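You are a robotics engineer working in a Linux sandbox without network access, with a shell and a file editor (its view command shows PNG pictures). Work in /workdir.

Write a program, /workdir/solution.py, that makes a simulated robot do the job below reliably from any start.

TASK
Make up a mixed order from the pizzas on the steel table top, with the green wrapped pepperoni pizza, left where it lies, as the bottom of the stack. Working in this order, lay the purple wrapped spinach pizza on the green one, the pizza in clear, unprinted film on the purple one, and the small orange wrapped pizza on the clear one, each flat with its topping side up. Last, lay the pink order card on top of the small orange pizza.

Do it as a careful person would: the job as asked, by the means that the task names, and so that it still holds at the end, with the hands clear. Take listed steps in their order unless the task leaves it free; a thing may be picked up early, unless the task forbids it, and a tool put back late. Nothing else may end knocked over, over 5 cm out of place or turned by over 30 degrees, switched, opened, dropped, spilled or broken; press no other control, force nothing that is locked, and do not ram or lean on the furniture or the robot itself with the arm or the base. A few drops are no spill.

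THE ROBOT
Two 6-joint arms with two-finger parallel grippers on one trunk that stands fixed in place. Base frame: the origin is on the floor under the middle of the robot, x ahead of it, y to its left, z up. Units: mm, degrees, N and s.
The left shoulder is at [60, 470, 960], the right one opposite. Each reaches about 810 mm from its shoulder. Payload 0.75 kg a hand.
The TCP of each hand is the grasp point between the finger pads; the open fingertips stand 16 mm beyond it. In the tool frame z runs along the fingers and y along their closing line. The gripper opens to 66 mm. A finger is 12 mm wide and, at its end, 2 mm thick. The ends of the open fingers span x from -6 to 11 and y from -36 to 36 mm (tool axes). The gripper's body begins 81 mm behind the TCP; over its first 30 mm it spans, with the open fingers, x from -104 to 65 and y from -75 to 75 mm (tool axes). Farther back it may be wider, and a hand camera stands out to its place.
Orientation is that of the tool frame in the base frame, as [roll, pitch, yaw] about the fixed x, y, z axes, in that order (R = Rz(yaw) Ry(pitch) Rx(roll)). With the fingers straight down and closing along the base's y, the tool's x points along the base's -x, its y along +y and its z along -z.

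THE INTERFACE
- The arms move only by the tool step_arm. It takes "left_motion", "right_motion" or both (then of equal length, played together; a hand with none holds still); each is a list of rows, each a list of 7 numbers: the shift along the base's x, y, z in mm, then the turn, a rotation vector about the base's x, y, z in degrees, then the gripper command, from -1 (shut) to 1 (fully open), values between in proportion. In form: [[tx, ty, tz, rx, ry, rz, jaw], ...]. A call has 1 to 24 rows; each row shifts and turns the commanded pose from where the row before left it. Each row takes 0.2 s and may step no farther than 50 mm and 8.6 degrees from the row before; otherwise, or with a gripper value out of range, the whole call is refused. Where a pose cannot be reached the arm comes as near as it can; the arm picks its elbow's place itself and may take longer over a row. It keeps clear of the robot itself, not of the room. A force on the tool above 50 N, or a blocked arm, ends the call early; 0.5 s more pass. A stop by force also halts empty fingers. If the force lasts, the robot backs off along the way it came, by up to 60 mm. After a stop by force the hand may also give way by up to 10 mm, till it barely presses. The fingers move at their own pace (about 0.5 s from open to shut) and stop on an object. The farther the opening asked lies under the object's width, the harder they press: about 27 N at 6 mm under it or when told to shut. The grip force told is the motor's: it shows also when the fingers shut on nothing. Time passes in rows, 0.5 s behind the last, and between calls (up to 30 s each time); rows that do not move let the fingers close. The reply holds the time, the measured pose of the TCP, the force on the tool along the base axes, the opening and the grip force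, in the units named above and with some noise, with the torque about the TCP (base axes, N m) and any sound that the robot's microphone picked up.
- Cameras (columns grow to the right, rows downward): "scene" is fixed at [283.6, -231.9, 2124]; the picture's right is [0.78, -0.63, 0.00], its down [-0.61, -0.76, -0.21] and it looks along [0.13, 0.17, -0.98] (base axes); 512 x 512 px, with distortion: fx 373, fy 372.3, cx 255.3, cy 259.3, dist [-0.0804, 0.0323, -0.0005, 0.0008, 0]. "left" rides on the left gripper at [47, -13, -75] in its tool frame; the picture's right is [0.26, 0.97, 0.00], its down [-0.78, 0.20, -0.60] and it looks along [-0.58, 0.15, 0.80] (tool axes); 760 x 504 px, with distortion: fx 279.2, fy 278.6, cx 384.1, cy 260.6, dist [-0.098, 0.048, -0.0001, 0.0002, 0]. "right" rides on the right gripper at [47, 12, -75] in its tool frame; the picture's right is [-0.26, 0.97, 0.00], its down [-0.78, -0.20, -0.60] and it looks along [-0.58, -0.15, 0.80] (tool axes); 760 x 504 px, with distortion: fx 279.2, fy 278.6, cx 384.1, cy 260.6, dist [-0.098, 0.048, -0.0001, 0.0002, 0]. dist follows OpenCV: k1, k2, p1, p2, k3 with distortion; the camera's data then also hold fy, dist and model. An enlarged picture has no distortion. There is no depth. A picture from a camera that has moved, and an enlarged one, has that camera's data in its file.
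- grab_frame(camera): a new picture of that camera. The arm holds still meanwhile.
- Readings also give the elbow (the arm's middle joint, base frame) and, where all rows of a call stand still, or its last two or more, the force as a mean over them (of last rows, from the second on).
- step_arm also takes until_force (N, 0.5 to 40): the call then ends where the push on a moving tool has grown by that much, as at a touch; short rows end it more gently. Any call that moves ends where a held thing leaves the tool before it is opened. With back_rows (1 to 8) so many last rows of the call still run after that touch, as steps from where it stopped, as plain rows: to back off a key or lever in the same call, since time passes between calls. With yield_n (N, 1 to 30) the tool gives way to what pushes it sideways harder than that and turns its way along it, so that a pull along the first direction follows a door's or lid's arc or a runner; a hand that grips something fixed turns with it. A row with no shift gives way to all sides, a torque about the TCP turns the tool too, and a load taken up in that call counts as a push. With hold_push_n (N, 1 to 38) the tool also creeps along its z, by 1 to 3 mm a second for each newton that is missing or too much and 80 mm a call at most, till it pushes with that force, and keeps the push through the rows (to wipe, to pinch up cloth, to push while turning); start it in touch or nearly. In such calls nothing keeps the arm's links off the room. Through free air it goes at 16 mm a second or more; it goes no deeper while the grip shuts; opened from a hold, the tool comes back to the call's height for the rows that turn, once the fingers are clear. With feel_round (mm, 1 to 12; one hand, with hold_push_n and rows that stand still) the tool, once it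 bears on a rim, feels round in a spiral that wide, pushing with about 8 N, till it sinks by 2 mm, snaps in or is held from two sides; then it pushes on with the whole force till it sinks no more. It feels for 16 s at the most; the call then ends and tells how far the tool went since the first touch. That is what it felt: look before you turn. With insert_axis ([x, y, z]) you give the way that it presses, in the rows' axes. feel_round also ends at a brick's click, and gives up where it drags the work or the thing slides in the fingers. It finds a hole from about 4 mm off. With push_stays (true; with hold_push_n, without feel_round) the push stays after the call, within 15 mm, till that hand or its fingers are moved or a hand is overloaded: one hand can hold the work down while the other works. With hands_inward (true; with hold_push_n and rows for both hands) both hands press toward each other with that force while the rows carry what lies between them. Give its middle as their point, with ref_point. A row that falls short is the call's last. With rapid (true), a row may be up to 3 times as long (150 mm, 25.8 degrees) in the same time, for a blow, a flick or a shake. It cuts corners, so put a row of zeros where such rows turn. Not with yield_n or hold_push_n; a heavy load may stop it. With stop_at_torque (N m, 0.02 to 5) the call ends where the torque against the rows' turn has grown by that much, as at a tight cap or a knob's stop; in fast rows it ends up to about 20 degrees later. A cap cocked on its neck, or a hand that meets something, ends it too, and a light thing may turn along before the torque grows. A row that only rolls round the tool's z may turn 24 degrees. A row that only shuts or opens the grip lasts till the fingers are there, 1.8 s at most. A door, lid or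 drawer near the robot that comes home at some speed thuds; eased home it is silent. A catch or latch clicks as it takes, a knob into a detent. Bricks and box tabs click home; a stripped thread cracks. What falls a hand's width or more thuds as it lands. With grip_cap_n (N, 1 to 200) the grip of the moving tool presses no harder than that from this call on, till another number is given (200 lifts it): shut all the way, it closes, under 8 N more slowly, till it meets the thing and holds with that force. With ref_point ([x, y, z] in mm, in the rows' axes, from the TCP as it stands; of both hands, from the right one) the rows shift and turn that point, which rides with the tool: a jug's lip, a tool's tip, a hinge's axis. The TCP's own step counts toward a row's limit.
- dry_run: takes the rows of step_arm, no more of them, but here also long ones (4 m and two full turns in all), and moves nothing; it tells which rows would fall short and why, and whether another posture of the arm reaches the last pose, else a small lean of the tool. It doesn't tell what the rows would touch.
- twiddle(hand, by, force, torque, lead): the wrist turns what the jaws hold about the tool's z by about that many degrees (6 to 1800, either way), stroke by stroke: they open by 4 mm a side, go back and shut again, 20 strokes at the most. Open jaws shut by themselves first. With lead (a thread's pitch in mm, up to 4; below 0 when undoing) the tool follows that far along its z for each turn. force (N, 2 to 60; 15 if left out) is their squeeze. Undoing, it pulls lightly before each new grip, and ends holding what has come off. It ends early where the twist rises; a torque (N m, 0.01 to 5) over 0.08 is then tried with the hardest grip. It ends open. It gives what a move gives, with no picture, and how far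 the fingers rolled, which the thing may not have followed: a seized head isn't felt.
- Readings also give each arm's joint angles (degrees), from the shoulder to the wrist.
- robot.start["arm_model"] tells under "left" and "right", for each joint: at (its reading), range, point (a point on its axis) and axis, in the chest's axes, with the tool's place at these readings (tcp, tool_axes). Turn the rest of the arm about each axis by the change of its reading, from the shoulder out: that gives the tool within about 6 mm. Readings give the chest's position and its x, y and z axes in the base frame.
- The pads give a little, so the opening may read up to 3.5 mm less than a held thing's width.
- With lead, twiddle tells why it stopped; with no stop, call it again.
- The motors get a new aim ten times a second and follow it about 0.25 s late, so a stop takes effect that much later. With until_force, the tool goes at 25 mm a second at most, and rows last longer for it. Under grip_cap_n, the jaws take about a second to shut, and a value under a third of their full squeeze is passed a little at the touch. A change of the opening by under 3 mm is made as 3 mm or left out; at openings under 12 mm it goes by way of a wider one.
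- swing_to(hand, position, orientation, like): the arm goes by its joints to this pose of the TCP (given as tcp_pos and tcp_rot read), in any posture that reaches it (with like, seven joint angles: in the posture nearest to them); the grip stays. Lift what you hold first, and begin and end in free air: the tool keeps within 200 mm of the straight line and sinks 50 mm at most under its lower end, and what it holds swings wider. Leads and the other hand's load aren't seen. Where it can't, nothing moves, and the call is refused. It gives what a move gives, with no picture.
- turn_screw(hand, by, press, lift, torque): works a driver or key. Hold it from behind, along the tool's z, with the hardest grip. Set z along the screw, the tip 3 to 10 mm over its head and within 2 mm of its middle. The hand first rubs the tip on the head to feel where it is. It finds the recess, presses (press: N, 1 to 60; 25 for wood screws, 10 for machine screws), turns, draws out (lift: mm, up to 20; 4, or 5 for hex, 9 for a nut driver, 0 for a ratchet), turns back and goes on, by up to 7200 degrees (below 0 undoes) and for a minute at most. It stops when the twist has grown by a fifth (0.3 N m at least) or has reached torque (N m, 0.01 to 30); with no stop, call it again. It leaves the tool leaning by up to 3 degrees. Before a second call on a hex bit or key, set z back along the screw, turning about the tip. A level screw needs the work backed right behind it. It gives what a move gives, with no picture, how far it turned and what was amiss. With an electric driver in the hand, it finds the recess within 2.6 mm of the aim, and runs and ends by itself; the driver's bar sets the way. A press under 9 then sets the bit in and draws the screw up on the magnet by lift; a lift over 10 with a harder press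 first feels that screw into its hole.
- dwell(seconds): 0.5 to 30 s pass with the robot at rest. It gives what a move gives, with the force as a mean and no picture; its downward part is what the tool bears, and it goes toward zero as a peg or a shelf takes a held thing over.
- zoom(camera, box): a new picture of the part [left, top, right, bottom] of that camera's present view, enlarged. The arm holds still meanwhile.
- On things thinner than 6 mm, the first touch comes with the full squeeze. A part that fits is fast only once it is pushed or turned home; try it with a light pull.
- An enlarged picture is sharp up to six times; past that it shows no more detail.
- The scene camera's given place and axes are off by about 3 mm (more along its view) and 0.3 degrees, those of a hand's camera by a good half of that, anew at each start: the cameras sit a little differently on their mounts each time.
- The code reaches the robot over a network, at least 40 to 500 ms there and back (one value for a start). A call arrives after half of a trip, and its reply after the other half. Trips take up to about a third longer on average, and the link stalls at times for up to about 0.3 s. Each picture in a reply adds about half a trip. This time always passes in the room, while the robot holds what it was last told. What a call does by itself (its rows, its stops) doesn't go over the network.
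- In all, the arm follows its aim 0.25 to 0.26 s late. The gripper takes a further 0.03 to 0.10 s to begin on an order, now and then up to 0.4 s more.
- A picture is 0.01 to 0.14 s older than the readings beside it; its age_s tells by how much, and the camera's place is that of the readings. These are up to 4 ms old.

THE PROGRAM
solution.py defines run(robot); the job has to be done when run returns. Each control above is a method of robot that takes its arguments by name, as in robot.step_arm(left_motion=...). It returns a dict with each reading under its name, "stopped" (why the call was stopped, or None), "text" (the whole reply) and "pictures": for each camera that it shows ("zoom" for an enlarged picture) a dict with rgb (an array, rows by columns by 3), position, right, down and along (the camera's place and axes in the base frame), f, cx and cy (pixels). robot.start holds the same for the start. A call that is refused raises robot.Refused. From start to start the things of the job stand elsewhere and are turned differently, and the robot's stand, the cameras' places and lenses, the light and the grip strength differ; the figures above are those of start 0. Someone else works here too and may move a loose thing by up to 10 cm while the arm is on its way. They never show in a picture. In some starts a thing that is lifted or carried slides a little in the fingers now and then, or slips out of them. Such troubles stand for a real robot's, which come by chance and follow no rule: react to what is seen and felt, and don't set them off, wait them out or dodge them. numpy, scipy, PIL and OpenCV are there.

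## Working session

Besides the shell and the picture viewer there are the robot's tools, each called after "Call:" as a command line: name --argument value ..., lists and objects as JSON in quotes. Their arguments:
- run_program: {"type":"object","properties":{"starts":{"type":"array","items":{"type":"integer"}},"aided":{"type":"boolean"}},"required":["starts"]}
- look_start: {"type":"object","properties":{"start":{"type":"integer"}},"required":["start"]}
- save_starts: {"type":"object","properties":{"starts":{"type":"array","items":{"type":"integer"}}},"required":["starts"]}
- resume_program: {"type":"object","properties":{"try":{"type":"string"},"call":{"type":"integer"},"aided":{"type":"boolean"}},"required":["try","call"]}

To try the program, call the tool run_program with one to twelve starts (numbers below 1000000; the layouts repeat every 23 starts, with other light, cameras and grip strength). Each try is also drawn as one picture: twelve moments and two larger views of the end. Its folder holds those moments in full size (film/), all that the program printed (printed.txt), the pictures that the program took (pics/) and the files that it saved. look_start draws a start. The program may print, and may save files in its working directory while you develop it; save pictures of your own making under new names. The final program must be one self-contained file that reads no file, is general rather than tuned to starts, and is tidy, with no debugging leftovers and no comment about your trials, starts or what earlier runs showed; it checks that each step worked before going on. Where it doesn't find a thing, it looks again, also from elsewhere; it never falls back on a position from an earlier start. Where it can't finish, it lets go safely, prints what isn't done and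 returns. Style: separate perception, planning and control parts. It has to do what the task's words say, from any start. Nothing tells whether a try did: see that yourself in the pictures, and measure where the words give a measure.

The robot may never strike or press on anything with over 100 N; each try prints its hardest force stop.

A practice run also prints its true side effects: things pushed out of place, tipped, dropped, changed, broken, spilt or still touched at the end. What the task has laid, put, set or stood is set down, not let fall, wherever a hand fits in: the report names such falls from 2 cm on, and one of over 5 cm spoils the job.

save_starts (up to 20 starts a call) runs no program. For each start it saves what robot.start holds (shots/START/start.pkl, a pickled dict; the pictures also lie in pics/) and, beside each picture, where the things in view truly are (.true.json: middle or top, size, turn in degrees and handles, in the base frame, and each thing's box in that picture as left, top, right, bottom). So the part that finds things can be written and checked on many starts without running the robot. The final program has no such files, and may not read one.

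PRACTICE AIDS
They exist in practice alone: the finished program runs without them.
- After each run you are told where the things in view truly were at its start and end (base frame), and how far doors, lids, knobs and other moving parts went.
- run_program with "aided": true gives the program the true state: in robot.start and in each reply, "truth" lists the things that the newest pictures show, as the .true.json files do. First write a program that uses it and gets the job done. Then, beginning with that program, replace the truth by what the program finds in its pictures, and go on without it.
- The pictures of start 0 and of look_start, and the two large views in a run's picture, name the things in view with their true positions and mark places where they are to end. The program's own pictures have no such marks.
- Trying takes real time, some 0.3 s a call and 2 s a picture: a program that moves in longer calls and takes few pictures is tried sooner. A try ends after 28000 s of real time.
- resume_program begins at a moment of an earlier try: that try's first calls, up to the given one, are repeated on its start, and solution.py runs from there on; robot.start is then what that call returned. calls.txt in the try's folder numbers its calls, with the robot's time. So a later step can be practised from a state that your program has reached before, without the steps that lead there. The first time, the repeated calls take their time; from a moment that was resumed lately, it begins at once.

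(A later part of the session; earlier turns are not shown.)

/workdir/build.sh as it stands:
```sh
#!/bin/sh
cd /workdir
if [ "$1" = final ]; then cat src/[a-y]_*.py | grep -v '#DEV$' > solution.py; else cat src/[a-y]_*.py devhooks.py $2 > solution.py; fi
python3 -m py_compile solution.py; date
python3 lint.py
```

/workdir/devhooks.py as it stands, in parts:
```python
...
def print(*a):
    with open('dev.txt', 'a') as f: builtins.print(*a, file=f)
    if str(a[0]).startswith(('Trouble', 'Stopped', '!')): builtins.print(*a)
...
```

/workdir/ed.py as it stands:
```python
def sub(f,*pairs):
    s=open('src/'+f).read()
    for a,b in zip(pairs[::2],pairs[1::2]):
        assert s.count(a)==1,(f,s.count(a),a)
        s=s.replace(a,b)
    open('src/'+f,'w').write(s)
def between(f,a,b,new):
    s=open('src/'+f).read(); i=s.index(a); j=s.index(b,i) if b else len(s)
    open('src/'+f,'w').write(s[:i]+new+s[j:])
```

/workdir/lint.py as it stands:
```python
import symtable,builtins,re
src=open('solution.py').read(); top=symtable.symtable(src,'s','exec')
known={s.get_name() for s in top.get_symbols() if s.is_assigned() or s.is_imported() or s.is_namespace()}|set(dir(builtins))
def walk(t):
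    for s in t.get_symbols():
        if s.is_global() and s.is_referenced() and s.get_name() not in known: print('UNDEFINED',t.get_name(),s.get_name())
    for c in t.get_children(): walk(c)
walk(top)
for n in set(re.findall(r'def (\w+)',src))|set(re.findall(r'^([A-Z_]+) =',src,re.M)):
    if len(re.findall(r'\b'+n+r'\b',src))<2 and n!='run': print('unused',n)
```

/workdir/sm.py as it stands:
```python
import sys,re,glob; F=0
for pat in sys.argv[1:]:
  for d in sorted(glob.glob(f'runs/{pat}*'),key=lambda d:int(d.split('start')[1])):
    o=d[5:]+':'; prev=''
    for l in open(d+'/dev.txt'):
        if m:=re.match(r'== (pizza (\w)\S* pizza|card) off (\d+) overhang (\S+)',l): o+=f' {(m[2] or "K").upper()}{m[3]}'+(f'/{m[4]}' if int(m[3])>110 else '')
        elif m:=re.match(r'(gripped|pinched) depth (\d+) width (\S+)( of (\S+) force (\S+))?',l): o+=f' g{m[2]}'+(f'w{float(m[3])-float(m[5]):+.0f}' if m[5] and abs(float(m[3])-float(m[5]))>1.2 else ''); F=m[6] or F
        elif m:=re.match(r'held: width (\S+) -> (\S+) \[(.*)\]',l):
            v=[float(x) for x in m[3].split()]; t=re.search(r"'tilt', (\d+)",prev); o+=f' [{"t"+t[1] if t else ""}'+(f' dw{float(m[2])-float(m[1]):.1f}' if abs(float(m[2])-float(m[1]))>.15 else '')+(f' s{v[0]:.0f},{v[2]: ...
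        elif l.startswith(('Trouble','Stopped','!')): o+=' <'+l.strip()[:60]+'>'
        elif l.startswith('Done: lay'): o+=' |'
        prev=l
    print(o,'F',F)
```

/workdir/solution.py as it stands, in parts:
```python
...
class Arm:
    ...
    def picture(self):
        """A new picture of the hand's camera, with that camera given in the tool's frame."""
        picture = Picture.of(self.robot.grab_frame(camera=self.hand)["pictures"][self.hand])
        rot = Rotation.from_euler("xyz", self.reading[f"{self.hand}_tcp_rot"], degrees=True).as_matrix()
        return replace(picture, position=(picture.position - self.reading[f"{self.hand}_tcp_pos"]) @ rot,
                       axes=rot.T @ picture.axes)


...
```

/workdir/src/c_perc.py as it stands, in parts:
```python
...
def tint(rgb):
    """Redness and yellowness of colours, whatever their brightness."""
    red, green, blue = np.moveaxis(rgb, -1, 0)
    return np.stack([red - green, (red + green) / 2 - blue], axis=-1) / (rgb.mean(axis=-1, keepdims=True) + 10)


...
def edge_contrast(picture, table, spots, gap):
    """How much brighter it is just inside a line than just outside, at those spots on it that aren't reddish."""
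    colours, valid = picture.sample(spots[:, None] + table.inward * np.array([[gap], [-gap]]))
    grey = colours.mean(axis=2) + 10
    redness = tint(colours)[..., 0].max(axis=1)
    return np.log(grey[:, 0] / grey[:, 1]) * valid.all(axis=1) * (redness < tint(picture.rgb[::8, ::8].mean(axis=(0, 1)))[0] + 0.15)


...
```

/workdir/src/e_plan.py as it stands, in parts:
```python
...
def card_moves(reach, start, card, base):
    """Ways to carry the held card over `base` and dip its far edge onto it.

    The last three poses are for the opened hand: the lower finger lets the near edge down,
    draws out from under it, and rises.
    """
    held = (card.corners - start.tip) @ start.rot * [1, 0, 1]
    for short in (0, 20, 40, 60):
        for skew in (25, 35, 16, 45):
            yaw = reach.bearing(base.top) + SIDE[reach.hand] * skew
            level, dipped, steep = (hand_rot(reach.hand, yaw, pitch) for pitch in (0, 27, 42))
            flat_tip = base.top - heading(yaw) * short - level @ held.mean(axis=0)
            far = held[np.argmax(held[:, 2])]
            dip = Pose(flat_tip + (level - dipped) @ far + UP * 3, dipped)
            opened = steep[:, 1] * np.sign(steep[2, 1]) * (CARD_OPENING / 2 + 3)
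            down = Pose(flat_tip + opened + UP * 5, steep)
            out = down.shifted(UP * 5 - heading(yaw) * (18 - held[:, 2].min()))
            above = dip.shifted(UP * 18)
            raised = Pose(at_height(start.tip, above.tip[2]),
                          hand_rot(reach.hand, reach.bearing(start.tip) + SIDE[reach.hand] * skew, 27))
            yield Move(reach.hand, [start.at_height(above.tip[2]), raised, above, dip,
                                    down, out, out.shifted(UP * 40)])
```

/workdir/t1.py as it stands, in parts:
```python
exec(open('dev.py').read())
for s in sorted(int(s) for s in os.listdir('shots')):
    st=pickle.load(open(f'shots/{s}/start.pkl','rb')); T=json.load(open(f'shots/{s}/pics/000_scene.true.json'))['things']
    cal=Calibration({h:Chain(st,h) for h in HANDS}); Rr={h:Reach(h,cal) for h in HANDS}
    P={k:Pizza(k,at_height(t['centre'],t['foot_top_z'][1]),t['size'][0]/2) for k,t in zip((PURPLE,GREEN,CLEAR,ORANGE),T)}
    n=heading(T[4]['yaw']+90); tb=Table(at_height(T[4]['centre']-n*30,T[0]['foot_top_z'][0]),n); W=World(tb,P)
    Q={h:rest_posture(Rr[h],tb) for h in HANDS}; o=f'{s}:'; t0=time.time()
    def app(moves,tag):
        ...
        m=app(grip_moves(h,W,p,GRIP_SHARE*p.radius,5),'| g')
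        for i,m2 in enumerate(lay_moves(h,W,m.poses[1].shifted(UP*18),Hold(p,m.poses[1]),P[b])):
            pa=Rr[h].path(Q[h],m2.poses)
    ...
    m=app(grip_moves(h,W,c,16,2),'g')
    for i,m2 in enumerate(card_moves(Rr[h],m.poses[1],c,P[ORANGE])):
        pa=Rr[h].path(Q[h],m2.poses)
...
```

```bash
cd /workdir && ./build.sh && cat dev.py && python3 - <<'E'
s=open('t1.py').read()
s=s.replace("for s in sorted(int(s) for s in os.listdir('shots')):","import sys\nfor s,dx,dy in eval(sys.argv[1]):")
s=s.replace("    cal=Calibration","    for t in T: t['centre']=np.array(t['centre'])+[dx,dy,0]\n    cal=Calibration").replace("o=f'{s}:'","o=f'{s} {dx} {dy}:'")
s=s.replace("        for i,m2 in enumerate(lay_moves","        if not m: print(o); continue\n        for i,m2 in enumerate(lay_moves").replace("    for i,m2 in enumerate(card_moves","    if not m: print(o); continue\n    for i,m2 in enumerate(card_moves")
open('t3.py','w').write(s)
E
(python3 t3.py "[(7,0,0),(7,20,0),(7,0,50),(7,25,50)]" & python3 t3.py "[(0,-20,0),(0,-20,40),(0,-20,-50),(6,-20,0)]" & python3 t3.py "[(18,-20,30),(13,20,-30),(9,20,40),(19,-20,-20)]"; wait) 2>&1 | cut -c1-420
```

```text
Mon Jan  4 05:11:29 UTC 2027
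import glob,pickle,json,time,sys,os
DBG=[]
exec(''.join(open(f).read() for f in sorted(glob.glob('src/[a-y]_*.py'))))
np.set_printoptions(precision=1,suppress=True,linewidth=200)
0 -20 0: vl0 vl0S vl0S vl0S vl0S vl0 restl0 vr0 vr0S vr0S vr0S vr0S vr2 restr0 | gl0 lay0 -23 pushl0 | gl5S lay0 -23 pushl0 | gr6S lay0 17 pushr0 restr0 | dragr0S gr2S card 0 [ 48.  17.  82. 142. -46. -36.] 2s
0 -20 40: vl0 vl0S vl0S vl0S vl0S vl0 restl0 vr0 vr0S vr0S vr0S vr0S vr2 restr0 | gl0 lay0 -23 pushl0 | gl3S lay0 -23 pushl0 | gr1 lay0 17 pushr0 restr0 | dragr0S gr5S card 0 [ 51.  20.  77. 143. -47. -37.] 2s
0 -20 -50: vl0 vl0S vl0S vl0S vl0S vl0 restl0 vr0 vr0S vr0S vr0S vr0S vr0 restr0 | gl0 lay0 -23 pushl0 | gl10S lay0 -23 pushl0 | gr12S lay0 17 pushr0 restr0 | dragr0S gr0S card 0 [ 44.  12.  89. 140. -45. -33.] 2s
6 -20 0: vl0 vl0 vl0 vl0S vl0S vl0 restl0 vr0 vr0S vr0S vr0S vr0S vr2 restr0 | gl0 lay0 -24 pushl0 | gl3S lay0 -24 pushl0 | gr6S lay0 16 pushr0 restr0 | dragr0S gr1S card 0 [ 46.  17.  82. 142. -46. -35.] 2s
18 -20 30: vl0S vl0S vl0S vl0S vl0S vl0 restl0S vr0 vr0S vr0S vr0S vr0S vr4 restr0 | gl0S lay0 -17 pushl0 | gl1S lay0 -17 pushl0 | gr0 lay0 23 pushr0 restr0 | dragr0S gr0S card 0 [ 50.  37.  46. 150. -58. -48.] 1s
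13 20 -30: vl0 vl0 vl0 vl0S vl0S vl2 restl0 vr0 vr0S vr0S vr0S vr0S vr0 restr0 | gl0 lay4 -28 pushl0 | gl0 lay4 -28 pushl0 | gr0 lay0 22 pushr0 restr0 | dragr0S gr0S card 0 [ 35.  26.  69. 145. -48. -39.] 1s
9 20 40: vl0 vl0S vl0S vl0S vl0S vl0 restl0S vr0 vr0S vr0S vr2S vr0S v:NONE restr0 | gl0 lay0 -26 pushl0 | gl0 lay0 -26 pushl0 | gr0 lay0 14 pushr0 restr0 | dragr0S gr0S card 10 [ 43.  37.  49. 157. -50. -59.] 4s
19 -20 -20: vl0 vl0S vl0S vl0S vl0S vl2 restl0 vr0 vr0S vr0S vr0S vr0S vr0 restr0S | gl0 lay0 -20 pushl0 | gl15S lay0 -20 pushl0 | gr4S lay0 20 pushr0 restr0 | dragr0S gr0S card 1 [ 43.  20.  74. 138. -58. -26.] 3s
7 0 0: vl0 vl0 vl0 vl0S vl0S vl2 restl0 vr0 vr0S vr0S vr0S vr0S vr9 restr0 | gl0 lay0 -21 pushl0 | gl0 lay0 -21 pushl0 | gr0 lay0 19 pushr0 restr0 | dragr0S gr0S card 8 [ 42.  38.  48. 148. -56. -45.] 2s
7 20 0: vl0 vl0 vl0 vl0S vl0S vl2 restl0 vr0 vr0S vr0S vr2S vr0S v:NONE restr0 | gl0 lay0 -21 pushl0 | gl0 lay0 -21 pushl0 | gr0 lay0 19 pushr0 restr0 | dragr0S gr0S card 12 [ 43.  38.  48. 148. -57. -44.] 4s
7 0 50: vl0 vl0 vl0 vl0S vl0S vl0 restl0 vr0 vr0S vr0S vr2S vr0S v:NONE restr0 | gl0 lay0 -21 pushl0 | gl0 lay0 -21 pushl0 | gr0 lay0 19 pushr0 restr0 | dragr0S gr0S card 10 [ 42.  41.  44. 158. -52. -60.] 3s
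7 25 50: vl0 vl0 vl0 vl0S vl0S vl0 restl0 vr0 vr0S vr0S vr2S vr0S v:NONE restr0 | gl0 lay0 -21 pushl0 | gl0 lay0 -21 pushl0 | gr0 lay0 19 pushr0 restr0 | dragr0S gr0S card 14 [ 41.  41.  42. 158. -53. -60.] 3s
```

```bash
cd /workdir && python3 - <<'E'
from ed import *
sub('e_plan.py',"for short in (0, 20, 40, 60):","for short in (0, 20, 40, 60, 75):")
sub('c_perc.py',"""    redness = tint(colours)[..., 0].max(axis=1)
    return np.log(grey[:, 0] / grey[:, 1]) * valid.all(axis=1) * (redness < tint(picture.rgb[::8, ::8].mean(axis=(0, 1)))[0] + 0.15)""",
"""    redness = tint(colours)[..., 0].max(axis=1) - tint(picture.rgb[::8, ::8].mean(axis=(0, 1)))[0]
    return np.log(grey[:, 0] / grey[:, 1]) * valid.all(axis=1) * (redness < 0.15)""")
E
./build.sh final; awk 'length>118{print FILENAME": "FNR": "length}' solution.py; grep -n -i 'dev\|DBG\|LOG\b\|print' solution.py; wc -l solution.py; cat lint.py; python3 -m pyflakes solution.py 2>&1 | head; ./build.sh
```

```text
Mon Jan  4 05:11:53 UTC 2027
371:    return np.log(grey[:, 0] / grey[:, 1]) * valid.all(axis=1) * (redness < 0.15)
451:        best = shifts[np.tanh(2 * np.log(outside / inside)).mean(axis=1).argmax()]
1529:                print(f"Trouble: {trouble}")
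1547:            print(f"Done: {steps.pop(0)[0]}.")
1550:        print(f"Stopped, as {trouble}. Not done: {'; '.join(name for name, _ in steps)}.")
1550 solution.py
import symtable,builtins,re
src=open('solution.py').read(); top=symtable.symtable(src,'s','exec')
known={s.get_name() for s in top.get_symbols() if s.is_assigned() or s.is_imported() or s.is_namespace()}|set(dir(builtins))
def walk(t):
    for s in t.get_symbols():
        if s.is_global() and s.is_referenced() and s.get_name() not in known: print('UNDEFINED',t.get_name(),s.get_name())
    for c in t.get_children(): walk(c)
walk(top)
for n in set(re.findall(r'def (\w+)',src))|set(re.findall(r'^([A-Z_]+) =',src,re.M)):
    if len(re.findall(r'\b'+n+r'\b',src))<2 and n!='run': print('unused',n)
python3.13: No module named pyflakes
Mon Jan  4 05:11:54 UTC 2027
```

Call:
run_program --starts '[36,42,77,85,30,32,35,48,52,60,64,70]'

```text
start 36: the program ran to its end; ended at 346 s after 211 calls; force stops 0; side effects: none; picture: runs/019_start36/film.png
truly, at the start (base frame, mm): wrapped pizza middle [632.0, 116.0, 903.0], turned -178.0 degrees; wrapped pizza middle [646.0, -167.0, 903.0], turned -178.0 degrees; clear-wrapped pizza middle [575.0, 439.0, 901.0], turned -178.0 degrees; small wrapped pizza middle [643.0, -456.0, 904.0], turned -178.0 degrees; order card middle [609.0, -620.0, 895.0], turned -88.0 degrees
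truly, at the end (base frame, mm): wrapped pizza middle [646.0, -164.0, 923.0], turned 159.0 degrees; wrapped pizza middle [646.0, -167.0, 903.0], turned -178.0 degrees; clear-wrapped pizza middle [650.0, -161.0, 940.0], turned 164.0 degrees; small wrapped pizza middle [648.0, -161.0, 958.0], turned -157.0 degrees; order card middle [650.0, -160.0, 969.0], turned -86.0 degrees

start 42: the program ran to its end; ended at 385 s after 220 calls; force stops 0; side effects: none; picture: runs/019_start42/film.png
truly, at the start (base frame, mm): wrapped pizza middle [622.0, 140.0, 920.0], turned -89.0 degrees; wrapped pizza middle [620.0, -161.0, 920.0], turned 90.0 degrees; clear-wrapped pizza middle [532.0, 486.0, 917.0], turned -16.0 degrees; small wrapped pizza middle [594.0, -475.0, 921.0], turned -180.0 degrees; order card middle [542.0, -630.0, 911.0], turned -90.0 degrees
truly, at the end (base frame, mm): wrapped pizza middle [619.0, -159.0, 942.0], turned -108.0 degrees; wrapped pizza middle [620.0, -161.0, 920.0], turned 90.0 degrees; clear-wrapped pizza middle [618.0, -160.0, 961.0], turned -16.0 degrees; small wrapped pizza middle [621.0, -160.0, 981.0], turned -161.0 degrees; order card middle [627.0, -158.0, 993.0], turned -86.0 degrees; piece of crust middle [653.0, -756.0, 919.0]; scrap tub middle [653.0, -789.0, 949.0], turned -90.0 degrees

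start 77: the program ran to its end; ended at 330 s after 234 calls; force stops 0; side effects: none; picture: runs/019_start77/film.png
truly, at the start (base frame, mm): wrapped pizza middle [621.0, 159.0, 905.0], turned -179.0 degrees; wrapped pizza middle [625.0, -146.0, 905.0], turned -179.0 degrees; clear-wrapped pizza middle [566.0, 458.0, 903.0], turned -179.0 degrees; small wrapped pizza middle [624.0, -446.0, 907.0], turned -179.0 degrees; order card middle [573.0, -602.0, 896.0], turned -89.0 degrees
truly, at the end (base frame, mm): wrapped pizza middle [624.0, -146.0, 927.0], turned 162.0 degrees; wrapped pizza middle [625.0, -146.0, 905.0], turned -179.0 degrees; clear-wrapped pizza middle [622.0, -148.0, 946.0], turned 160.0 degrees; small wrapped pizza middle [623.0, -147.0, 964.0], turned -159.0 degrees; order card middle [627.0, -143.0, 976.0], turned -84.0 degrees; piece of crust middle [685.0, -727.0, 905.0]; scrap tub middle [686.0, -760.0, 935.0], turned -89.0 degrees
Trouble: the orange pizza has slid in the fingers

start 85: the program ran to its end; ended at 363 s after 241 calls; force stops 0; side effects: none; picture: runs/019_start85/film.png
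truly, at the start (base frame, mm): wrapped pizza middle [657.0, 239.0, 919.0], turned 179.0 degrees; wrapped pizza middle [649.0, -36.0, 919.0], turned 179.0 degrees; clear-wrapped pizza middle [665.0, 575.0, 916.0], turned 93.0 degrees; small wrapped pizza middle [633.0, -333.0, 920.0], turned 179.0 degrees; order card middle [590.0, -495.0, 911.0], turned -91.0 degrees
truly, at the end (base frame, mm): wrapped pizza middle [648.0, -35.0, 938.0], turned 160.0 degrees; wrapped pizza middle [650.0, -37.0, 919.0], turned 179.0 degrees; clear-wrapped pizza middle [649.0, -33.0, 955.0], turned 75.0 degrees; small wrapped pizza middle [647.0, -35.0, 972.0], turned -164.0 degrees; order card middle [653.0, -32.0, 983.0], turned -78.0 degrees; piece of crust middle [697.0, -624.0, 919.0]; scrap tub middle [697.0, -657.0, 949.0], turned -91.0 degrees; piece of crust middle [697.0, -690.0, 918.0]

start 30: the program ran to its end; ended at 314 s after 227 calls; force stops 0; side effects: none; picture: runs/019_start30/film.png
truly, at the start (base frame, mm): wrapped pizza middle [716.0, 224.0, 902.0], turned 179.0 degrees; wrapped pizza middle [697.0, -86.0, 902.0], turned 179.0 degrees; clear-wrapped pizza middle [652.0, 526.0, 899.0], turned 179.0 degrees; small wrapped pizza middle [677.0, -380.0, 903.0], turned 179.0 degrees; order card middle [621.0, -534.0, 893.0], turned -91.0 degrees
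truly, at the end (base frame, mm): wrapped pizza middle [695.0, -85.0, 924.0], turned 164.0 degrees; wrapped pizza middle [697.0, -86.0, 902.0], turned 179.0 degrees; clear-wrapped pizza middle [693.0, -85.0, 944.0], turned 158.0 degrees; small wrapped pizza middle [694.0, -84.0, 963.0], turned -161.0 degrees; order card middle [674.0, -85.0, 975.0], turned -70.0 degrees; piece of crust middle [728.0, -663.0, 901.0]; scrap tub middle [727.0, -696.0, 931.0], turned -91.0 degrees

start 32: the program ran to its end; ended at 440 s after 321 calls; force stops 0; side effects: order card on the floor; picture: runs/019_start32/film.png
truly, at the start (base frame, mm): wrapped pizza middle [685.0, 213.0, 912.0], turned 174.0 degrees; wrapped pizza middle [659.0, -69.0, 912.0], turned 174.0 degrees; clear-wrapped pizza middle [724.0, 520.0, 909.0], turned 170.0 degrees; small wrapped pizza middle [615.0, -355.0, 913.0], turned 174.0 degrees; order card middle [559.0, -513.0, 903.0], turned -96.0 degrees
truly, at the end (base frame, mm): wrapped pizza middle [660.0, -69.0, 931.0], turned 155.0 degrees; wrapped pizza middle [660.0, -70.0, 912.0], turned 174.0 degrees; clear-wrapped pizza middle [658.0, -67.0, 949.0], turned 148.0 degrees; small wrapped pizza middle [659.0, -69.0, 966.0], turned -168.0 degrees; order card middle [-93.0, -686.0, 3.0], turned 144.0 degrees; piece of crust middle [655.0, -649.0, 912.0]; scrap tub middle [653.0, -683.0, 942.0], turned -96.0 degrees; piece of crust middle [649.0, -716.0, 911.0]
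Trouble: the card isn't to be seen
Trouble: the card isn't to be seen
Trouble: the card isn't to be seen
Trouble: the card isn't to be seen
Stopped, as the card isn't to be seen. Not done: lay the order card on the orange pizza.

start 35: the program ran to its end; ended at 399 s after 238 calls; force stops 0; side effects: none; picture: runs/019_start35/film.png
truly, at the start (base frame, mm): wrapped pizza middle [602.0, 173.0, 909.0], turned -86.0 degrees; wrapped pizza middle [598.0, -125.0, 909.0], turned -180.0 degrees; clear-wrapped pizza middle [609.0, 480.0, 907.0], turned -98.0 degrees; small wrapped pizza middle [590.0, -422.0, 910.0], turned -180.0 degrees; order card middle [550.0, -585.0, 901.0], turned -90.0 degrees
truly, at the end (base frame, mm): wrapped pizza middle [596.0, -123.0, 929.0], turned -108.0 degrees; wrapped pizza middle [599.0, -125.0, 909.0], turned -180.0 degrees; clear-wrapped pizza middle [587.0, -122.0, 946.0], turned -103.0 degrees; small wrapped pizza middle [587.0, -124.0, 963.0], turned -158.0 degrees; order card middle [594.0, -122.0, 974.0], turned -82.0 degrees; piece of crust middle [660.0, -711.0, 909.0]; scrap tub middle [661.0, -745.0, 939.0], turned -90.0 degrees; piece of crust middle [661.0, -778.0, 909.0]

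start 48: the program ran to its end; ended at 327 s after 244 calls; force stops 0; side effects: none; picture: runs/019_start48/film.png
truly, at the start (base frame, mm): wrapped pizza middle [625.0, 167.0, 905.0], turned 176.0 degrees; wrapped pizza middle [600.0, -107.0, 905.0], turned 176.0 degrees; clear-wrapped pizza middle [657.0, 479.0, 903.0], turned 78.0 degrees; small wrapped pizza middle [568.0, -403.0, 906.0], turned 176.0 degrees; order card middle [515.0, -561.0, 897.0], turned -94.0 degrees
truly, at the end (base frame, mm): wrapped pizza middle [600.0, -107.0, 925.0], turned 164.0 degrees; wrapped pizza middle [600.0, -107.0, 905.0], turned 175.0 degrees; clear-wrapped pizza middle [594.0, -106.0, 942.0], turned 68.0 degrees; small wrapped pizza middle [595.0, -106.0, 959.0], turned -166.0 degrees; order card middle [599.0, -100.0, 970.0], turned -81.0 degrees; piece of crust middle [614.0, -696.0, 905.0]; scrap tub middle [612.0, -730.0, 935.0], turned -94.0 degrees; piece of crust middle [610.0, -763.0, 905.0]

start 52: the program ran to its end; ended at 339 s after 217 calls; force stops 0; side effects: none; picture: runs/019_start52/film.png
truly, at the start (base frame, mm): wrapped pizza middle [615.0, 185.0, 904.0], turned 176.0 degrees; wrapped pizza middle [592.0, -119.0, 904.0], turned 176.0 degrees; clear-wrapped pizza middle [585.0, 488.0, 902.0], turned 176.0 degrees; small wrapped pizza middle [566.0, -418.0, 905.0], turned 176.0 degrees; order card middle [503.0, -569.0, 895.0], turned -94.0 degrees
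truly, at the end (base frame, mm): wrapped pizza middle [593.0, -117.0, 925.0], turned 155.0 degrees; wrapped pizza middle [592.0, -119.0, 904.0], turned 176.0 degrees; clear-wrapped pizza middle [591.0, -117.0, 944.0], turned 159.0 degrees; small wrapped pizza middle [592.0, -117.0, 963.0], turned -164.0 degrees; order card middle [602.0, -119.0, 975.0], turned -83.0 degrees; piece of crust middle [603.0, -703.0, 904.0]; scrap tub middle [601.0, -736.0, 934.0], turned -94.0 degrees; piece of crust middle [599.0, -770.0, 903.0]

start 60: the program ran to its end; ended at 316 s after 239 calls; force stops 0; side effects: none; picture: runs/019_start60/film.png
truly, at the start (base frame, mm): wrapped pizza middle [651.0, 181.0, 915.0], turned -100.0 degrees; wrapped pizza middle [613.0, -146.0, 915.0], turned 175.0 degrees; clear-wrapped pizza middle [689.0, 462.0, 913.0], turned -167.0 degrees; small wrapped pizza middle [572.0, -432.0, 916.0], turned 175.0 degrees; order card middle [517.0, -591.0, 907.0], turned -95.0 degrees
truly, at the end (base frame, mm): wrapped pizza middle [610.0, -146.0, 935.0], turned -121.0 degrees; wrapped pizza middle [613.0, -146.0, 915.0], turned 175.0 degrees; clear-wrapped pizza middle [608.0, -143.0, 952.0], turned 172.0 degrees; small wrapped pizza middle [607.0, -144.0, 969.0], turned -164.0 degrees; order card middle [612.0, -143.0, 980.0], turned -85.0 degrees; piece of crust middle [615.0, -727.0, 915.0]; scrap tub middle [612.0, -760.0, 945.0], turned -95.0 degrees; piece of crust middle [609.0, -793.0, 915.0]
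Trouble: the right arm can't go that way

start 64: the program ran to its end; ended at 330 s after 223 calls; force stops 0; side effects: none; picture: runs/019_start64/film.png
truly, at the start (base frame, mm): wrapped pizza middle [601.0, 258.0, 919.0], turned -177.0 degrees; wrapped pizza middle [617.0, -41.0, 919.0], turned -177.0 degrees; clear-wrapped pizza middle [523.0, 606.0, 916.0], turned 60.0 degrees; small wrapped pizza middle [626.0, -347.0, 920.0], turned -177.0 degrees; order card middle [580.0, -504.0, 910.0], turned -87.0 degrees
truly, at the end (base frame, mm): wrapped pizza middle [617.0, -42.0, 941.0], turned 165.0 degrees; wrapped pizza middle [617.0, -41.0, 919.0], turned -177.0 degrees; clear-wrapped pizza middle [615.0, -43.0, 960.0], turned 48.0 degrees; small wrapped pizza middle [612.0, -41.0, 979.0], turned -157.0 degrees; order card middle [590.0, -39.0, 992.0], turned -73.0 degrees; piece of crust middle [696.0, -625.0, 918.0]; scrap tub middle [699.0, -658.0, 948.0], turned -87.0 degrees; piece of crust middle [700.0, -691.0, 918.0]

start 70: the program ran to its end; ended at 382 s after 218 calls; force stops 0; side effects: none; picture: runs/019_start70/film.png
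truly, at the start (base frame, mm): wrapped pizza middle [636.0, 156.0, 904.0], turned -178.0 degrees; wrapped pizza middle [635.0, -154.0, 904.0], turned -178.0 degrees; clear-wrapped pizza middle [553.0, 537.0, 902.0], turned -54.0 degrees; small wrapped pizza middle [633.0, -449.0, 906.0], turned -178.0 degrees; order card middle [581.0, -615.0, 895.0], turned -88.0 degrees
truly, at the end (base frame, mm): wrapped pizza middle [635.0, -154.0, 927.0], turned 164.0 degrees; wrapped pizza middle [635.0, -154.0, 904.0], turned -178.0 degrees; clear-wrapped pizza middle [632.0, -153.0, 946.0], turned -58.0 degrees; small wrapped pizza middle [632.0, -152.0, 966.0], turned -158.0 degrees; order card middle [635.0, -146.0, 978.0], turned -86.0 degrees; piece of crust middle [700.0, -728.0, 903.0]; scrap tub middle [702.0, -762.0, 933.0], turned -88.0 degrees
```

```bash
cd /workdir; python3 sm.py 019; awk '/Done: lay the clear/{f=1} f' runs/019_start32/dev.txt | head -n 70 | cut -c1-220; grep 'table \|seen card' runs/019_start32/dev.txt
```

```text
019_start30: P310/42 g39 P313/75 g68 [] [ dw0.8 s-9,2] P71 P2 | C612/108 g66 [] [] [] C75 C2 | O296/48 g45 O302/64 g58 [] [ dw0.5] O84 O2 | K457/10.0 g7 K456/20.4 g16 K20 | F 31.7
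019_start32: P284/53 g50 P286/67 g61 [] [] P67 P1 | C592/42 g39 C590/65 g59 [] [] [] C70 C1 | O291/48 g45 O294/58 g53 [ s-3,-1] [] O77 O2 | <Trouble: the card isn't to be seen> <Trouble: the card isn't to be seen> <Trouble: the card isn't to be seen> <Trouble: the card isn't to be seen> <Stopped, as the card isn't to be seen. Not done: lay the ord> F 32.9
019_start35: P298/49 g46 P302/65 g60 [ dw0.9] [ dw1.5] P66 P3 | C603/37 g34 C603/64 g58 [ dw0.9] [ dw1.2 s-16,0] [ dw1.2] C71 C30 C24 C9 | O300/46 g43 O300/57 g51 [] [] O74 O2 | K464/22.1 g16 K7 | F 23.6
019_start36: P284/53 g50 P288/68 g61 [] [ s3,0] P65 P3 | C607/93 g59 [] [] [ s3,-1] C66 C2 | O294/48 g45 O299/57 g53 [] [] O79 O2 | K465/20.3 g16 K3 | F 32.9
019_start42: P301/35 g32 P303/74 g68 [] [] P71 P2 | C650/118 g66 [ dw0.7] [ dw0.9 s-7,-0] [ dw1.1] C76 C1 | O316/48 g45 O316/64 g58 [] [] O84 O3 | K479/26.5 g16 K6 | F 33.2
019_start48: P275/51 g48 P279/66 g60 [ dw0.4] [ dw1.1 s-13,2] P64 P2 | C589/40 g37 C587/63 g58 [ dw0.6] [ dw1.2 s-14,-0] [ dw1.2] C71 C5 | O298/46 g43 O299/57 g51 [] [ dw0.6] O72 O1 | K464/10.1 g7 K465/20.6 g16 K6 | F 26.0
019_start52: P305/56 g53 P307/72 g65 [ dw0.9] [ dw1.1] P72 P2 | C605/102 g64 [ dw0.8] [ dw1.1 s-9,-1] [ dw1.1 s-3,-2] C76 C3 | O301/44 g41 O301/61 g56 [ dw0.2] [ dw0.2] O81 O3 | K461/27.9 g16 K10 | F 29.2
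019_start60: P330/42 g39 P332/65 g60 [] [] [] P66 P3 | C613/27 g24 C611/64 g59 [] [] [] C69 C4 | O291/47 g44 O292/58 g52 [] [] O72 O1 | K458/17.7 g15 <Trouble: the right arm can't go that way> K5 | F 31.7
019_start64: P300/61 g58 P303/74 g67 [] [] P73 P0 | C654/117 g66 [] [] [] C77 C2 | O305/48 g45 O309/64 g58 [] [] O83 O3 | K471/25.4 g16 K22 | F 33.4
019_start70: P310/43 g40 P315/73 g68 [ dw0.2] [ dw1.2] P74 P0 | C694/107 g66 [] [] [] C75 C3 | O298/49 g46 O299/65 g59 [] [] O83 O2 | K471/31.7 g16 K6 | F 31.2
019_start77: P305/57 g54 P306/72 g65 [] [] P72 P1 | C606/103 g64 [] [] [ dw0.7] C76 C2 | O299/44 g41 O301/63 g57 [ dw4.6] <Trouble: the orange pizza has slid in the fingers> O301/64 g57 [] [] O81 O2 | K463/28.6 g16 K5 | F 30.0
019_start85: P275/51 g48 P275/66 g60 [] [] P64 P1 | C611/47 g44 C608/64 g58 [] [] [] C69 C3 | O302/46 g43 O303/57 g52 [] [] O77 O1 | K480/19.5 g7 K480/30.9 g16 K7 | F 31.5
Done: lay the clear-wrapped pizza on the purple pizza.
seen clear-wrapped pizza [656.8 -66.6 946.9] R 131.6 (0.9,) None
seen orange pizza [ 614.6 -354.6  909.5] R 116.7 (1.0,) None
== pizza orange pizza off 291 overhang 48
seen card [ 557.8 -512.9  901.6]  (array([1., 1.]), 0.88) None
  227 l T [ 380.  533. 1100.] err [ 0.2 -0.2 -0.5] q [-10 -44 158   0 -24  88] w 66.0 
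  230 r T [ 459. -339.  914.] err [-0.3 -0.7 -0.5] q [ 41  25 144  43 -83  81] w 66.0 
seen orange pizza [ 614.6 -354.6  909.5] R 116.7 (1.0,) None
  233 r F [ 543. -347.  914.] err [-0.1  0.4 -1. ] q [ 30  29 130  33 -73  77] w 65.7 
gripped depth 45 width 19.2 of 19.8 force 33.1 [ 543.4 -345.6  909.9] []
  237 r F [ 534. -346.  914.] err [-0.1 -0.7 -3.3] q [ 30  29 131  34 -74  77] w 19.2 
  243 r T [ 477. -341.  914.] err [ 0.3 -2.2 -0.6] q [ 38  26 141  40 -80  80] w 66.0 
seen clear-wrapped pizza [656.8 -66.6 946.9] R 131.6 (0.89,) None
seen orange pizza [ 604.6 -355.5  909.5] R 116.3 (1.0,) None
== pizza orange pizza off 294 overhang 58
seen nothing [('share', 0.89), 1.27, ('share', 1.0)]
  244 r T [ 449. -340.  914.] err [ 0.7 -1.2 -0.3] q [ 42  24 145  44 -83  81] w 66.0 
seen orange pizza [ 604.6 -355.5  909.5] R 116.3 (1.0,) None
  248 r F [ 541. -349.  914.] err [ 1.3 -0.8 -0.8] q [ 29  29 130  32 -74  77] w 66.0 
gripped depth 53 width 19.2 of 19.8 force 32.9 [ 542.5 -349.2  911.9] []
  252 r F [ 541. -349.  929.] err [0.3 1.  2.1] q [ 29  28 130  31 -76  77] w 19.2 
seen orange pizza [ 602.4 -356.1  930.6] R 116.6 (0.93,) None
held: width 19.2 -> 19.2 [-2.6  0.  -0.6]
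seen clear-wrapped pizza [656.9 -66.6 946.9] R 131.6 (0.91,) None
  258 r T [519. -96. 992.] err [ 1.2 -0.4  4.3] q [ 53  29 106  43 -60  59] w 19.2 
seen orange pizza [580.2 -82.7 995.8] R 115.8 (0.96,) None
held: width 19.2 -> 19.2 [ 1.6  0.  -0.6]
  261 r F [521. -99. 965.] err [ 1.4 -3.3  0.3] q [ 52  31 107  42 -59  61] w 19.2 
down [ 522.4 -102.5  965.6] []
  267 r F [ 450. -117.  965.] err [ 0.3 -1.2 -0.4] q [ 60  25 120  47 -66  64] w 66.0 
seen orange pizza [582.6 -86.6 964.4] R 116.3 (0.99,) None
== pizza orange pizza off 77 overhang 107
  270 r T [ 453. -122.  964.] err [ 1.2 -1.4  0.9] q [ 58  18 120  54 -53  55] w 0.0 
  274 r F [544. -97. 964.] err [ 0.6 -1.   1.2] q [ 50  29 102  51 -43  50] w 0.0 
  276 r T [ 453. -122.  964.] err [ 0.5 -1.1 -0.2] q [ 58  18 120  54 -52  55] w 0.0 
seen orange pizza [658.8 -67.9 964.4] R 116.3 (0.99,) None
== pizza orange pizza off 2 overhang 33
Done: lay the orange pizza on the clear-wrapped pizza.
seen orange pizza [658.8 -68.1 964.4] R 116.3 (0.99,) None
seen nothing [('share', 0.99), 1.22, ('share', 0.99)]
  282 r T [ 380. -532. 1100.] err [ 2.1 -0.6  0.4] q [-10 -44 156  -4 -23  90] w 66.0 
  288 l T [ 517.   78. 1062.] err [-0.3 -0.9 -1.5] q [ 53  18  98  70 -36  29] w 66.0 
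  293 l T [ 380.  533. 1100.] err [ 0.2 -3.2 -1.7] q [ -9 -44 158   2 -23  86] w 66.0 
  297 r T [ 490. -181. 1062.] err [ 0.1 -2.  -0.7] q [ 50   4 117  66 -43  35] w 66.0 
  300 r T [ 380. -532. 1100.] err [ 1.5 -1.3 -0.5] q [-10 -44 156  -4 -23  90] w 66.0 
  304 l T [ 558.  292. 1062.] err [-0.5 -1.  -1.3] q [ 35   6 115  67 -42  35] w 66.0 
  307 l T [ 380.  533. 1100.] err [ 0.3 -1.4 -2. ] q [-10 -44 158  -1 -23  89] w 66.0 
  308 r T [ 382. -533. 1100.] err [ 0.3 -1.7  0.3] q [-11 -44 156  -7 -23  93] w 66.0 
  310 r s [ 487. -389. 1100.] err [-1.9 -2.  -5.6] q [ 33 -13 129  76 -48  25] w 66.0 
  311 r T [ 487. -389. 1062.] err [ 0.6  0.9 -2. ] q [ 34  -8 132  71 -50  34] w 66.0 
  313 r T [ 488. -388. 1100.] err [0.9 1.6 0.3] q [ 34 -12 127  78 -48  23] w 66.0 
  315 r s [ 380. -532. 1100.] err [ 2.6  0.3 -5.5] q [ -9 -43 157  -3 -23  88] w 66.0 
  316 r T [ 380. -532. 1100.] err [-0.3 -1.1 -3.3] q [ -9 -44 157  -2 -23  88] w 66.0 
  319 l T [ 624.  512. 1062.] err [-1.8 -1.2  0.1] q [ 10  11 108  68 -39  32] w 66.0 
  322 l T [ 380.  533. 1100.] err [-0.3 -0.7 -0.5] q [-10 -44 158   0 -23  87] w 66.0 
Trouble: the card isn't to be seen
trouble [0. 0. 0.] []
seen orange pizza [658.8 -68.1 964.4] R 116.3 (0.99,) None
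seen nothing [('share', 0.99), 1.23, ('share', 0.99)]
  328 l T [ 517.   78. 1062.] err [-1.  -1.2 -0.5] q [ 53  18  98  70 -36  29] w 66.0 
  333 l T [ 380.  533. 1100.] err [ 1.1 -1.6 -1.2] q [ -9 -44 158   1 -24  87] w 66.0 
  337 r T [ 490. -181. 1062.] err [ 0.2 -0.2 -1.2] q [ 50   5 117  66 -43  35] w 66.0 
  340 r T [ 380. -532. 1100.] err [ 1.   0.7 -1.8] q [ -8 -44 157  -1 -24  87] w 66.0 
  344 l T [ 558.  292. 1062.] err [-0.7 -2.4 -1. ] q [ 35   6 115  67 -42  35] w 66.0 
  347 l T [ 380.  533. 1100.] err [ 0.6 -1.6 -0.1] q [-10 -44 157   0 -23  88] w 66.0 
  350 r T [ 487. -389. 1062.] err [ 0.3  0.3 -1.8] q [ 34  -8 132  70 -50  35] w 66.0 
  351 r T [ 487. -389. 1100.] err [0.3 1.9 0.8] q [ 34 -12 128  77 -48  24] w 66.0 
  353 r s [ 380. -532. 1100.] err [ 2.5  0.6 -5.6] q [ -9 -43 157  -2 -24  88] w 66.0 
  354 r T [ 380. -532. 1100.] err [ 0.2 -1.2  0.4] q [ -9 -44 156  -2 -22  88] w 66.0 
  357 l T [ 624.  512. 1062.] err [-0.4 -1.4 -0.5] q [ 10  11 107  68 -39  32] w 66.0 
table [590.5  85.7 899.6] -5.846337842336884
seen card [ 557.5 -514.8  899.6]  (array([1., 1.]), 0.88) None
seen card [ 557.8 -512.9  901.6]  (array([1., 1.]), 0.88) None
```

```bash
cd /workdir && grep -B14 -A22 "can't go that way" runs/019_start60/dev.txt | cut -c1-220; grep -B22 -A40 "has slid" runs/019_start77/dev.txt | cut -c1-200
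```

```text
== card off 458 overhang 17.7
  278 r T [ 433. -587.  908.] err [ 0.1  1.6 -0.4] q [-33  24 154 -22 -87  90] w 65.9 
seen card [ 511.2 -593.8  906.1]  (array([1., 1.]), 1.0) None
  281 r F [ 488. -592.  908.] err [-0.8  0.5 -2.2] q [-27  25 144 -16 -79  93] w 65.9 
pinched depth 15 width 1.4 [ 486.9 -591.2  902.9] []
  284 r F [ 488. -592.  928.] err [-0.7 -0.  -0.9] q [-27  20 145 -17 -75  94] w 1.1 
seen card [ 510.9 -594.8  926.1]  (array([1., 1.]), 0.97) None
  294 r T [ 591. -147. 1028.] err [-1.6  1.2 -1.2] q [ 40  22  85 119 -35 -12] w 1.1 
  296 r F [ 591. -147. 1010.] err [0.1 0.2 0.1] q [ 40  23  87 114 -33  -6] w 1.1 
dip [ 590.7 -146.7 1009.7] []
  301 r F [ 594. -147.  994.] err [-0.3 -0.4 -1. ] q [ 38  27  75 147 -42 -38] w 24.3 
down [ 593.5 -147.   993.3] []
  304 r F [ 561. -150. 1039.] err [-1.8  1.6  0.1] q [ 40  20  77 149 -48 -40] w 24.3 
seen orange pizza [ 607.9 -146.3  968.3] R 115.3 (0.9,) None
Trouble: the right arm can't go that way
trouble [ 559.3 -147.5 1041.2] []
rce: [0.0, 0.3, -7.5]
right_mean force: [0.68, 0.45, -7.95]
right_torque: [0.16, -0.23, 0.12]
right_width: 65.9
right_grip_force: 0.0
right_joint angles: [40.1, 20.0, 0.0, 76.9, 149.2, -47.6, -39.5]
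right_elbow: [181.0, -368.0, 1221.1]
right joints allow a turn about the tool's z of: [210.0, -130.0]
chest position: [-0.1, -0.0, 959.9]
chest axes: [[1.0, 0.0, 0.0], [0.0, 1.0, 0.0], [0.0, 0.0, 1.0]]
  307 r F [ 559. -148. 1041.] err [-0.9  0.7  1.1] q [ 40  20  77 150 -48 -40] w 65.9 
  308 r F [ 558. -147. 1042.] err [-0.8  0.7 -0.3] q [ 40  20  77 150 -48 -40] w 65.9 
  310 r F [ 496. -153. 1099.] err [0.2 0.4 0. ] q [ 46   9  81 149 -56 -38] w 65.9 
  310 r T [ 496. -153. 1104.] err [-1.9  1.3 -0.7] q [ 46   9  81 149 -56 -39] w 65.9 
  314 r s [ 377. -527. 1104.] err [ 2.6  0.5 -3.7] q [-12 -44 157   4 -22  89] w 65.9 
  315 r T [ 377. -527. 1104.] err [ 0.1 -0.5 -2.4] q [-13 -45 157   2 -20  91] w 65.9 
seen orange pizza [ 607.9 -146.3  968.3] R 115.3 (0.97,) None
seen card [ 607.6 -152.9  904.1]  (array([1.1, 1.1]), 0.99) None
== card off 5 overhang -33.5
Done: lay the order card on the orange pizza.
seen clear-wrapped pizza [ 622.1 -149.3  943. ] R 141.7 (0.94,) None
seen orange pizza [ 622.9 -448.3  902.8] R 125.9 (1.0,) None
== pizza orange pizza off 299 overhang 44
seen card [ 571.4 -609.5  894.1]  (array([0.9, 1. ]), 0.83) None
  216 l T [ 380.  531. 1092.] err [ 0.3 -0.9  1.9] q [-11 -42 157  -1 -24  87] w 65.9 
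  218 r T [ 457. -450.  908.] err [ 0.5 -0.4  0.5] q [  7  24 154   2 -88  93] w 66.1 
seen orange pizza [ 622.9 -448.3  902.8] R 125.9 (1.0,) None
  222 r F [ 538. -449.  908.] err [-0.   1.6  0. ] q [  6  27 138   0 -75  92] w 65.7 
gripped depth 41 width 21.1 of 21.4 force 29.6 [ 538.  -448.1  903.9] []
  226 r F [ 520. -449.  908.] err [-1.1 -0.4 -2.7] q [  5  26 142   0 -77  92] w 21.1 
  232 r T [ 467. -450.  908.] err [0.1 0.  3.2] q [  6  24 152   1 -86  93] w 65.5 
seen clear-wrapped pizza [ 622.  -149.3  943. ] R 141.7 (0.94,) None
seen orange pizza [ 603.9 -449.8  902.8] R 125.9 (1.0,) None
== pizza orange pizza off 301 overhang 63
seen card [ 552.4 -611.   894.1]  (array([0.9, 1. ]), 0.84) None
  233 r T [ 438. -452.  908.] err [ 0.2 -0.6 -0.4] q [  6  25 158   1 -92  93] w 65.5 
seen orange pizza [ 603.9 -449.9  902.8] R 125.9 (1.0,) None
  237 r F [ 535. -451.  908.] err [0.  0.9 1.2] q [  5  27 138   0 -76  92] w 65.5 
gripped depth 57 width 21.1 of 21.4 force 29.4 [ 535.3 -450.5  905.5] []
  241 r F [ 535. -451.  923.] err [ 0.3  0.7 -0.2] q [  5  26 138   0 -78  92] w 25.7 
seen orange pizza [ 604.7 -447.   921.8] R 123.1 (0.56,) None
held: width 21.1 -> 25.7 [ 2.2 -0.1  1.3]
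Trouble: the orange pizza has slid in the fingers
trouble [ 535.  -450.   922.6] []
cp_rot: [87.3, -2.4, 95.1]
right_wrist_force: [10.8, -0.2, -15.7]
right_torque: [-0.08, 0.53, 0.1]
right_width: 25.7
right_grip_force: 1.8
right_joint angles: [5.1, 26.5, 0.0, 138.5, 0.0, -77.7, 92.3]
right_elbow: [246.1, -453.1, 1201.9]
right joints allow a turn about the tool's z of: [80.0, -260.0]
chest position: [-0.2, 0.1, 960.1]
chest axes: [[1.0, 0.0, 0.0], [0.0, 1.0, 0.0], [0.0, 0.0, 1.0]]
  243 r F [ 535. -450.  923.] err [0.  0.1 1.2] q [  5  26 138   0 -78  92] w 22.0 
  244 r F [ 535. -451.  908.] err [-0.4  0.9  3. ] q [  5  27 139   0 -76  92] w 21.4 
  249 r F [ 534. -450.  909.] err [-0.6  0.8 -2.1] q [  5  27 139   0 -76  92] w 65.5 
  250 r F [ 449. -451.  909.] err [0.  0.1 0.4] q [  7  24 156   2 -89  93] w 65.5 
  254 r T [ 379. -532. 1092.] err [0.1 1.4 0.8] q [ -9 -43 157  -3 -24  93] w 65.5 {'left_mean force': [-0.65, -1.65, -9.09], 'right_mean force': [14.44, -2.16, -1.22]}
seen clear-wrapped pizza [ 622.1 -149.3  943. ] R 141.7 (0.94,) None
seen orange pizza [ 602.6 -449.7  902.8] R 125.9 (1.0,) None
== pizza orange pizza off 301 overhang 64
seen card [ 552.4 -611.5  894.1]  (array([0.9, 1. ]), 0.83) None
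  258 r T [ 437. -452.  908.] err [0.3 1.7 1.6] q [  8  24 158   2 -91  93] w 65.5 
seen orange pizza [ 602.6 -449.7  902.8] R 125.9 (1.0,) None
  262 r F [ 533. -451.  908.] err [-0.1  0.8  1.3] q [  5  27 139   0 -76  92] w 65.5 
gripped depth 57 width 21.1 of 21.4 force 30.0 [ 534.4 -449.6  905.8] []
  266 r F [ 533. -451.  923.] err [-0.5  0.6 -1.9] q [  5  27 139   0 -78  92] w 21.1 
seen orange pizza [ 600.7 -451.1  919.9] R 125.5 (0.85,) None
held: width 21.1 -> 21.1 [-1.6  0.  -0.5]
seen clear-wrapped pizza [ 622.  -149.3  943. ] R 141.7 (0.93,) None
  272 r T [ 480. -197.  990.] err [ 1.3 -0.1  1.3] q [ 43  16 132  21 -62  81] w 21.1 
seen orange pizza [ 544.9 -174.1  990.3] R 124.5 (0.96,) None
held: width 21.1 -> 21.1 [ 2.4 -0.  -0.1]
  275 r F [ 483. -202.  963.] err [-0.3  0.2  0.9] q [ 42  19 132  19 -63  83] w 21.1 
down [ 482.5 -201.7  963.8] []
  281 r F [ 411. -229.  962.] err [0.7 0.  0.6] q [ 49  12 147  25 -71  84] w 66.1 
seen orange pizza [ 546.5 -177.7  961.9] R 125.4 (1.0,) None
== pizza orange pizza off 81 overhang 117
  284 r T [ 412. -228.  962.] err [0.9 0.8 1.6] q [ 48   3 146  30 -52  77] w 0.0 
  289 r F [ 504. -194.  962.] err [0.3 1.  1. ] q [ 41  15 126  24 -43  77] w 0.0 
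  291 r T [ 412. -228.  962.] err [0.5 0.4 0.1] q [ 48   3 146  31 -52  76] w 0.0 
seen orange pizza [ 623.5 -148.3  961.9] R 125.4 (1.0,) None
```

View /workdir/runs/019_start32/film.png

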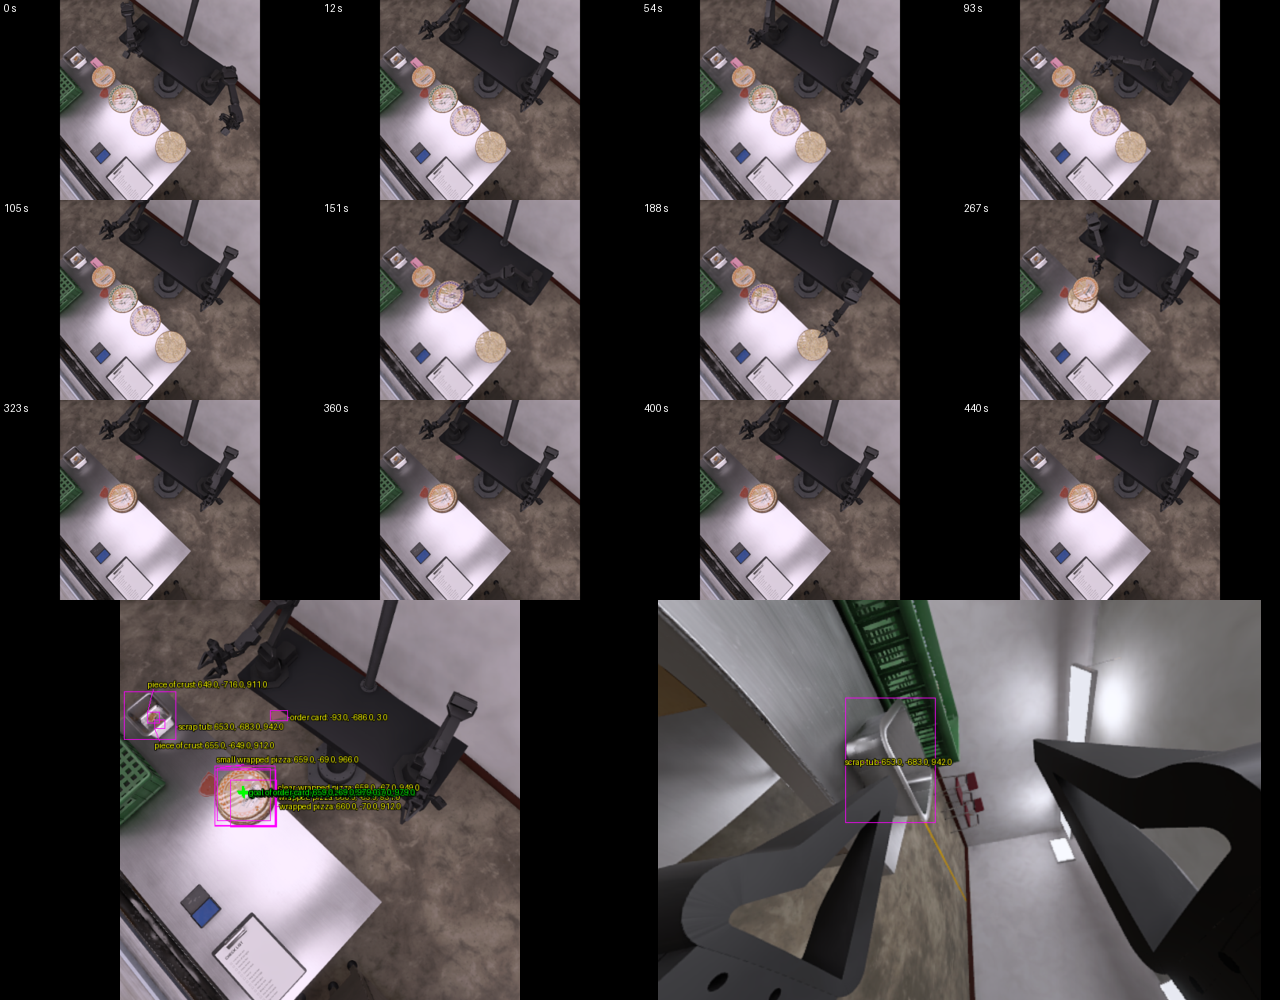

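```bash
cd /workdir && awk '$2>215 && $2<250' runs/019_start32/calls.txt; ls runs/019_start32/pics | grep png | sed -n 40,75p | tr '\n' ' '; ls runs/019_start32 runs/019_start32/film
```

```text
162 217.1 s step_arm
163 219.4 s step_arm
164 219.6 s zoom
165 219.7 s zoom
166 220.0 s zoom
167 220.2 s zoom
168 221.5 s step_arm
169 226.8 s step_arm
170 229.8 s step_arm
171 229.9 s zoom
172 232.8 s step_arm
173 233.9 s step_arm
174 234.9 s step_arm
175 235.9 s step_arm
176 237.1 s step_arm
177 238.1 s step_arm
178 239.1 s step_arm
179 240.1 s step_arm
180 241.2 s step_arm
181 242.8 s step_arm
182 242.9 s zoom
183 243.1 s zoom
184 243.4 s zoom
185 244.5 s step_arm
186 244.6 s zoom
187 247.8 s step_arm
188 248.8 s step_arm
189 249.8 s step_arm
080_left.png 084_scene.png 085_zoom.png 086_scene.png 087_zoom.png 088_scene.png 089_zoom.png 090_scene.png 091_zoom.png 092_scene.png 093_zoom.png 094_zoom.png 095_zoom.png 096_zoom.png 097_scene.png 098_zoom.png 099_zoom.png 100_zoom.png 102_zoom.png 115_zoom.png 116_zoom.png 118_zoom.png 125_zoom.png 126_zoom.png 129_zoom.png 137_zoom.png 143_zoom.png 144_zoom.png 145_zoom.png 149_zoom.png 161_zoom.png 162_zoom.png 164_zoom.png 171_zoom.png 173_zoom.png 174_zoom.png runs/019_start32:
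calib.pkl
calls.txt
dev.txt
film
film.png
log.pkl
pics
printed.txt
solution.py
start.pkl

runs/019_start32/film:
00_0s.png
01_12s.png
02_54s.png
03_93s.png
04_105s.png
05_151s.png
06_188s.png
07_267s.png
08_323s.png
09_360s.png
10_400s.png
11_440s.png
```

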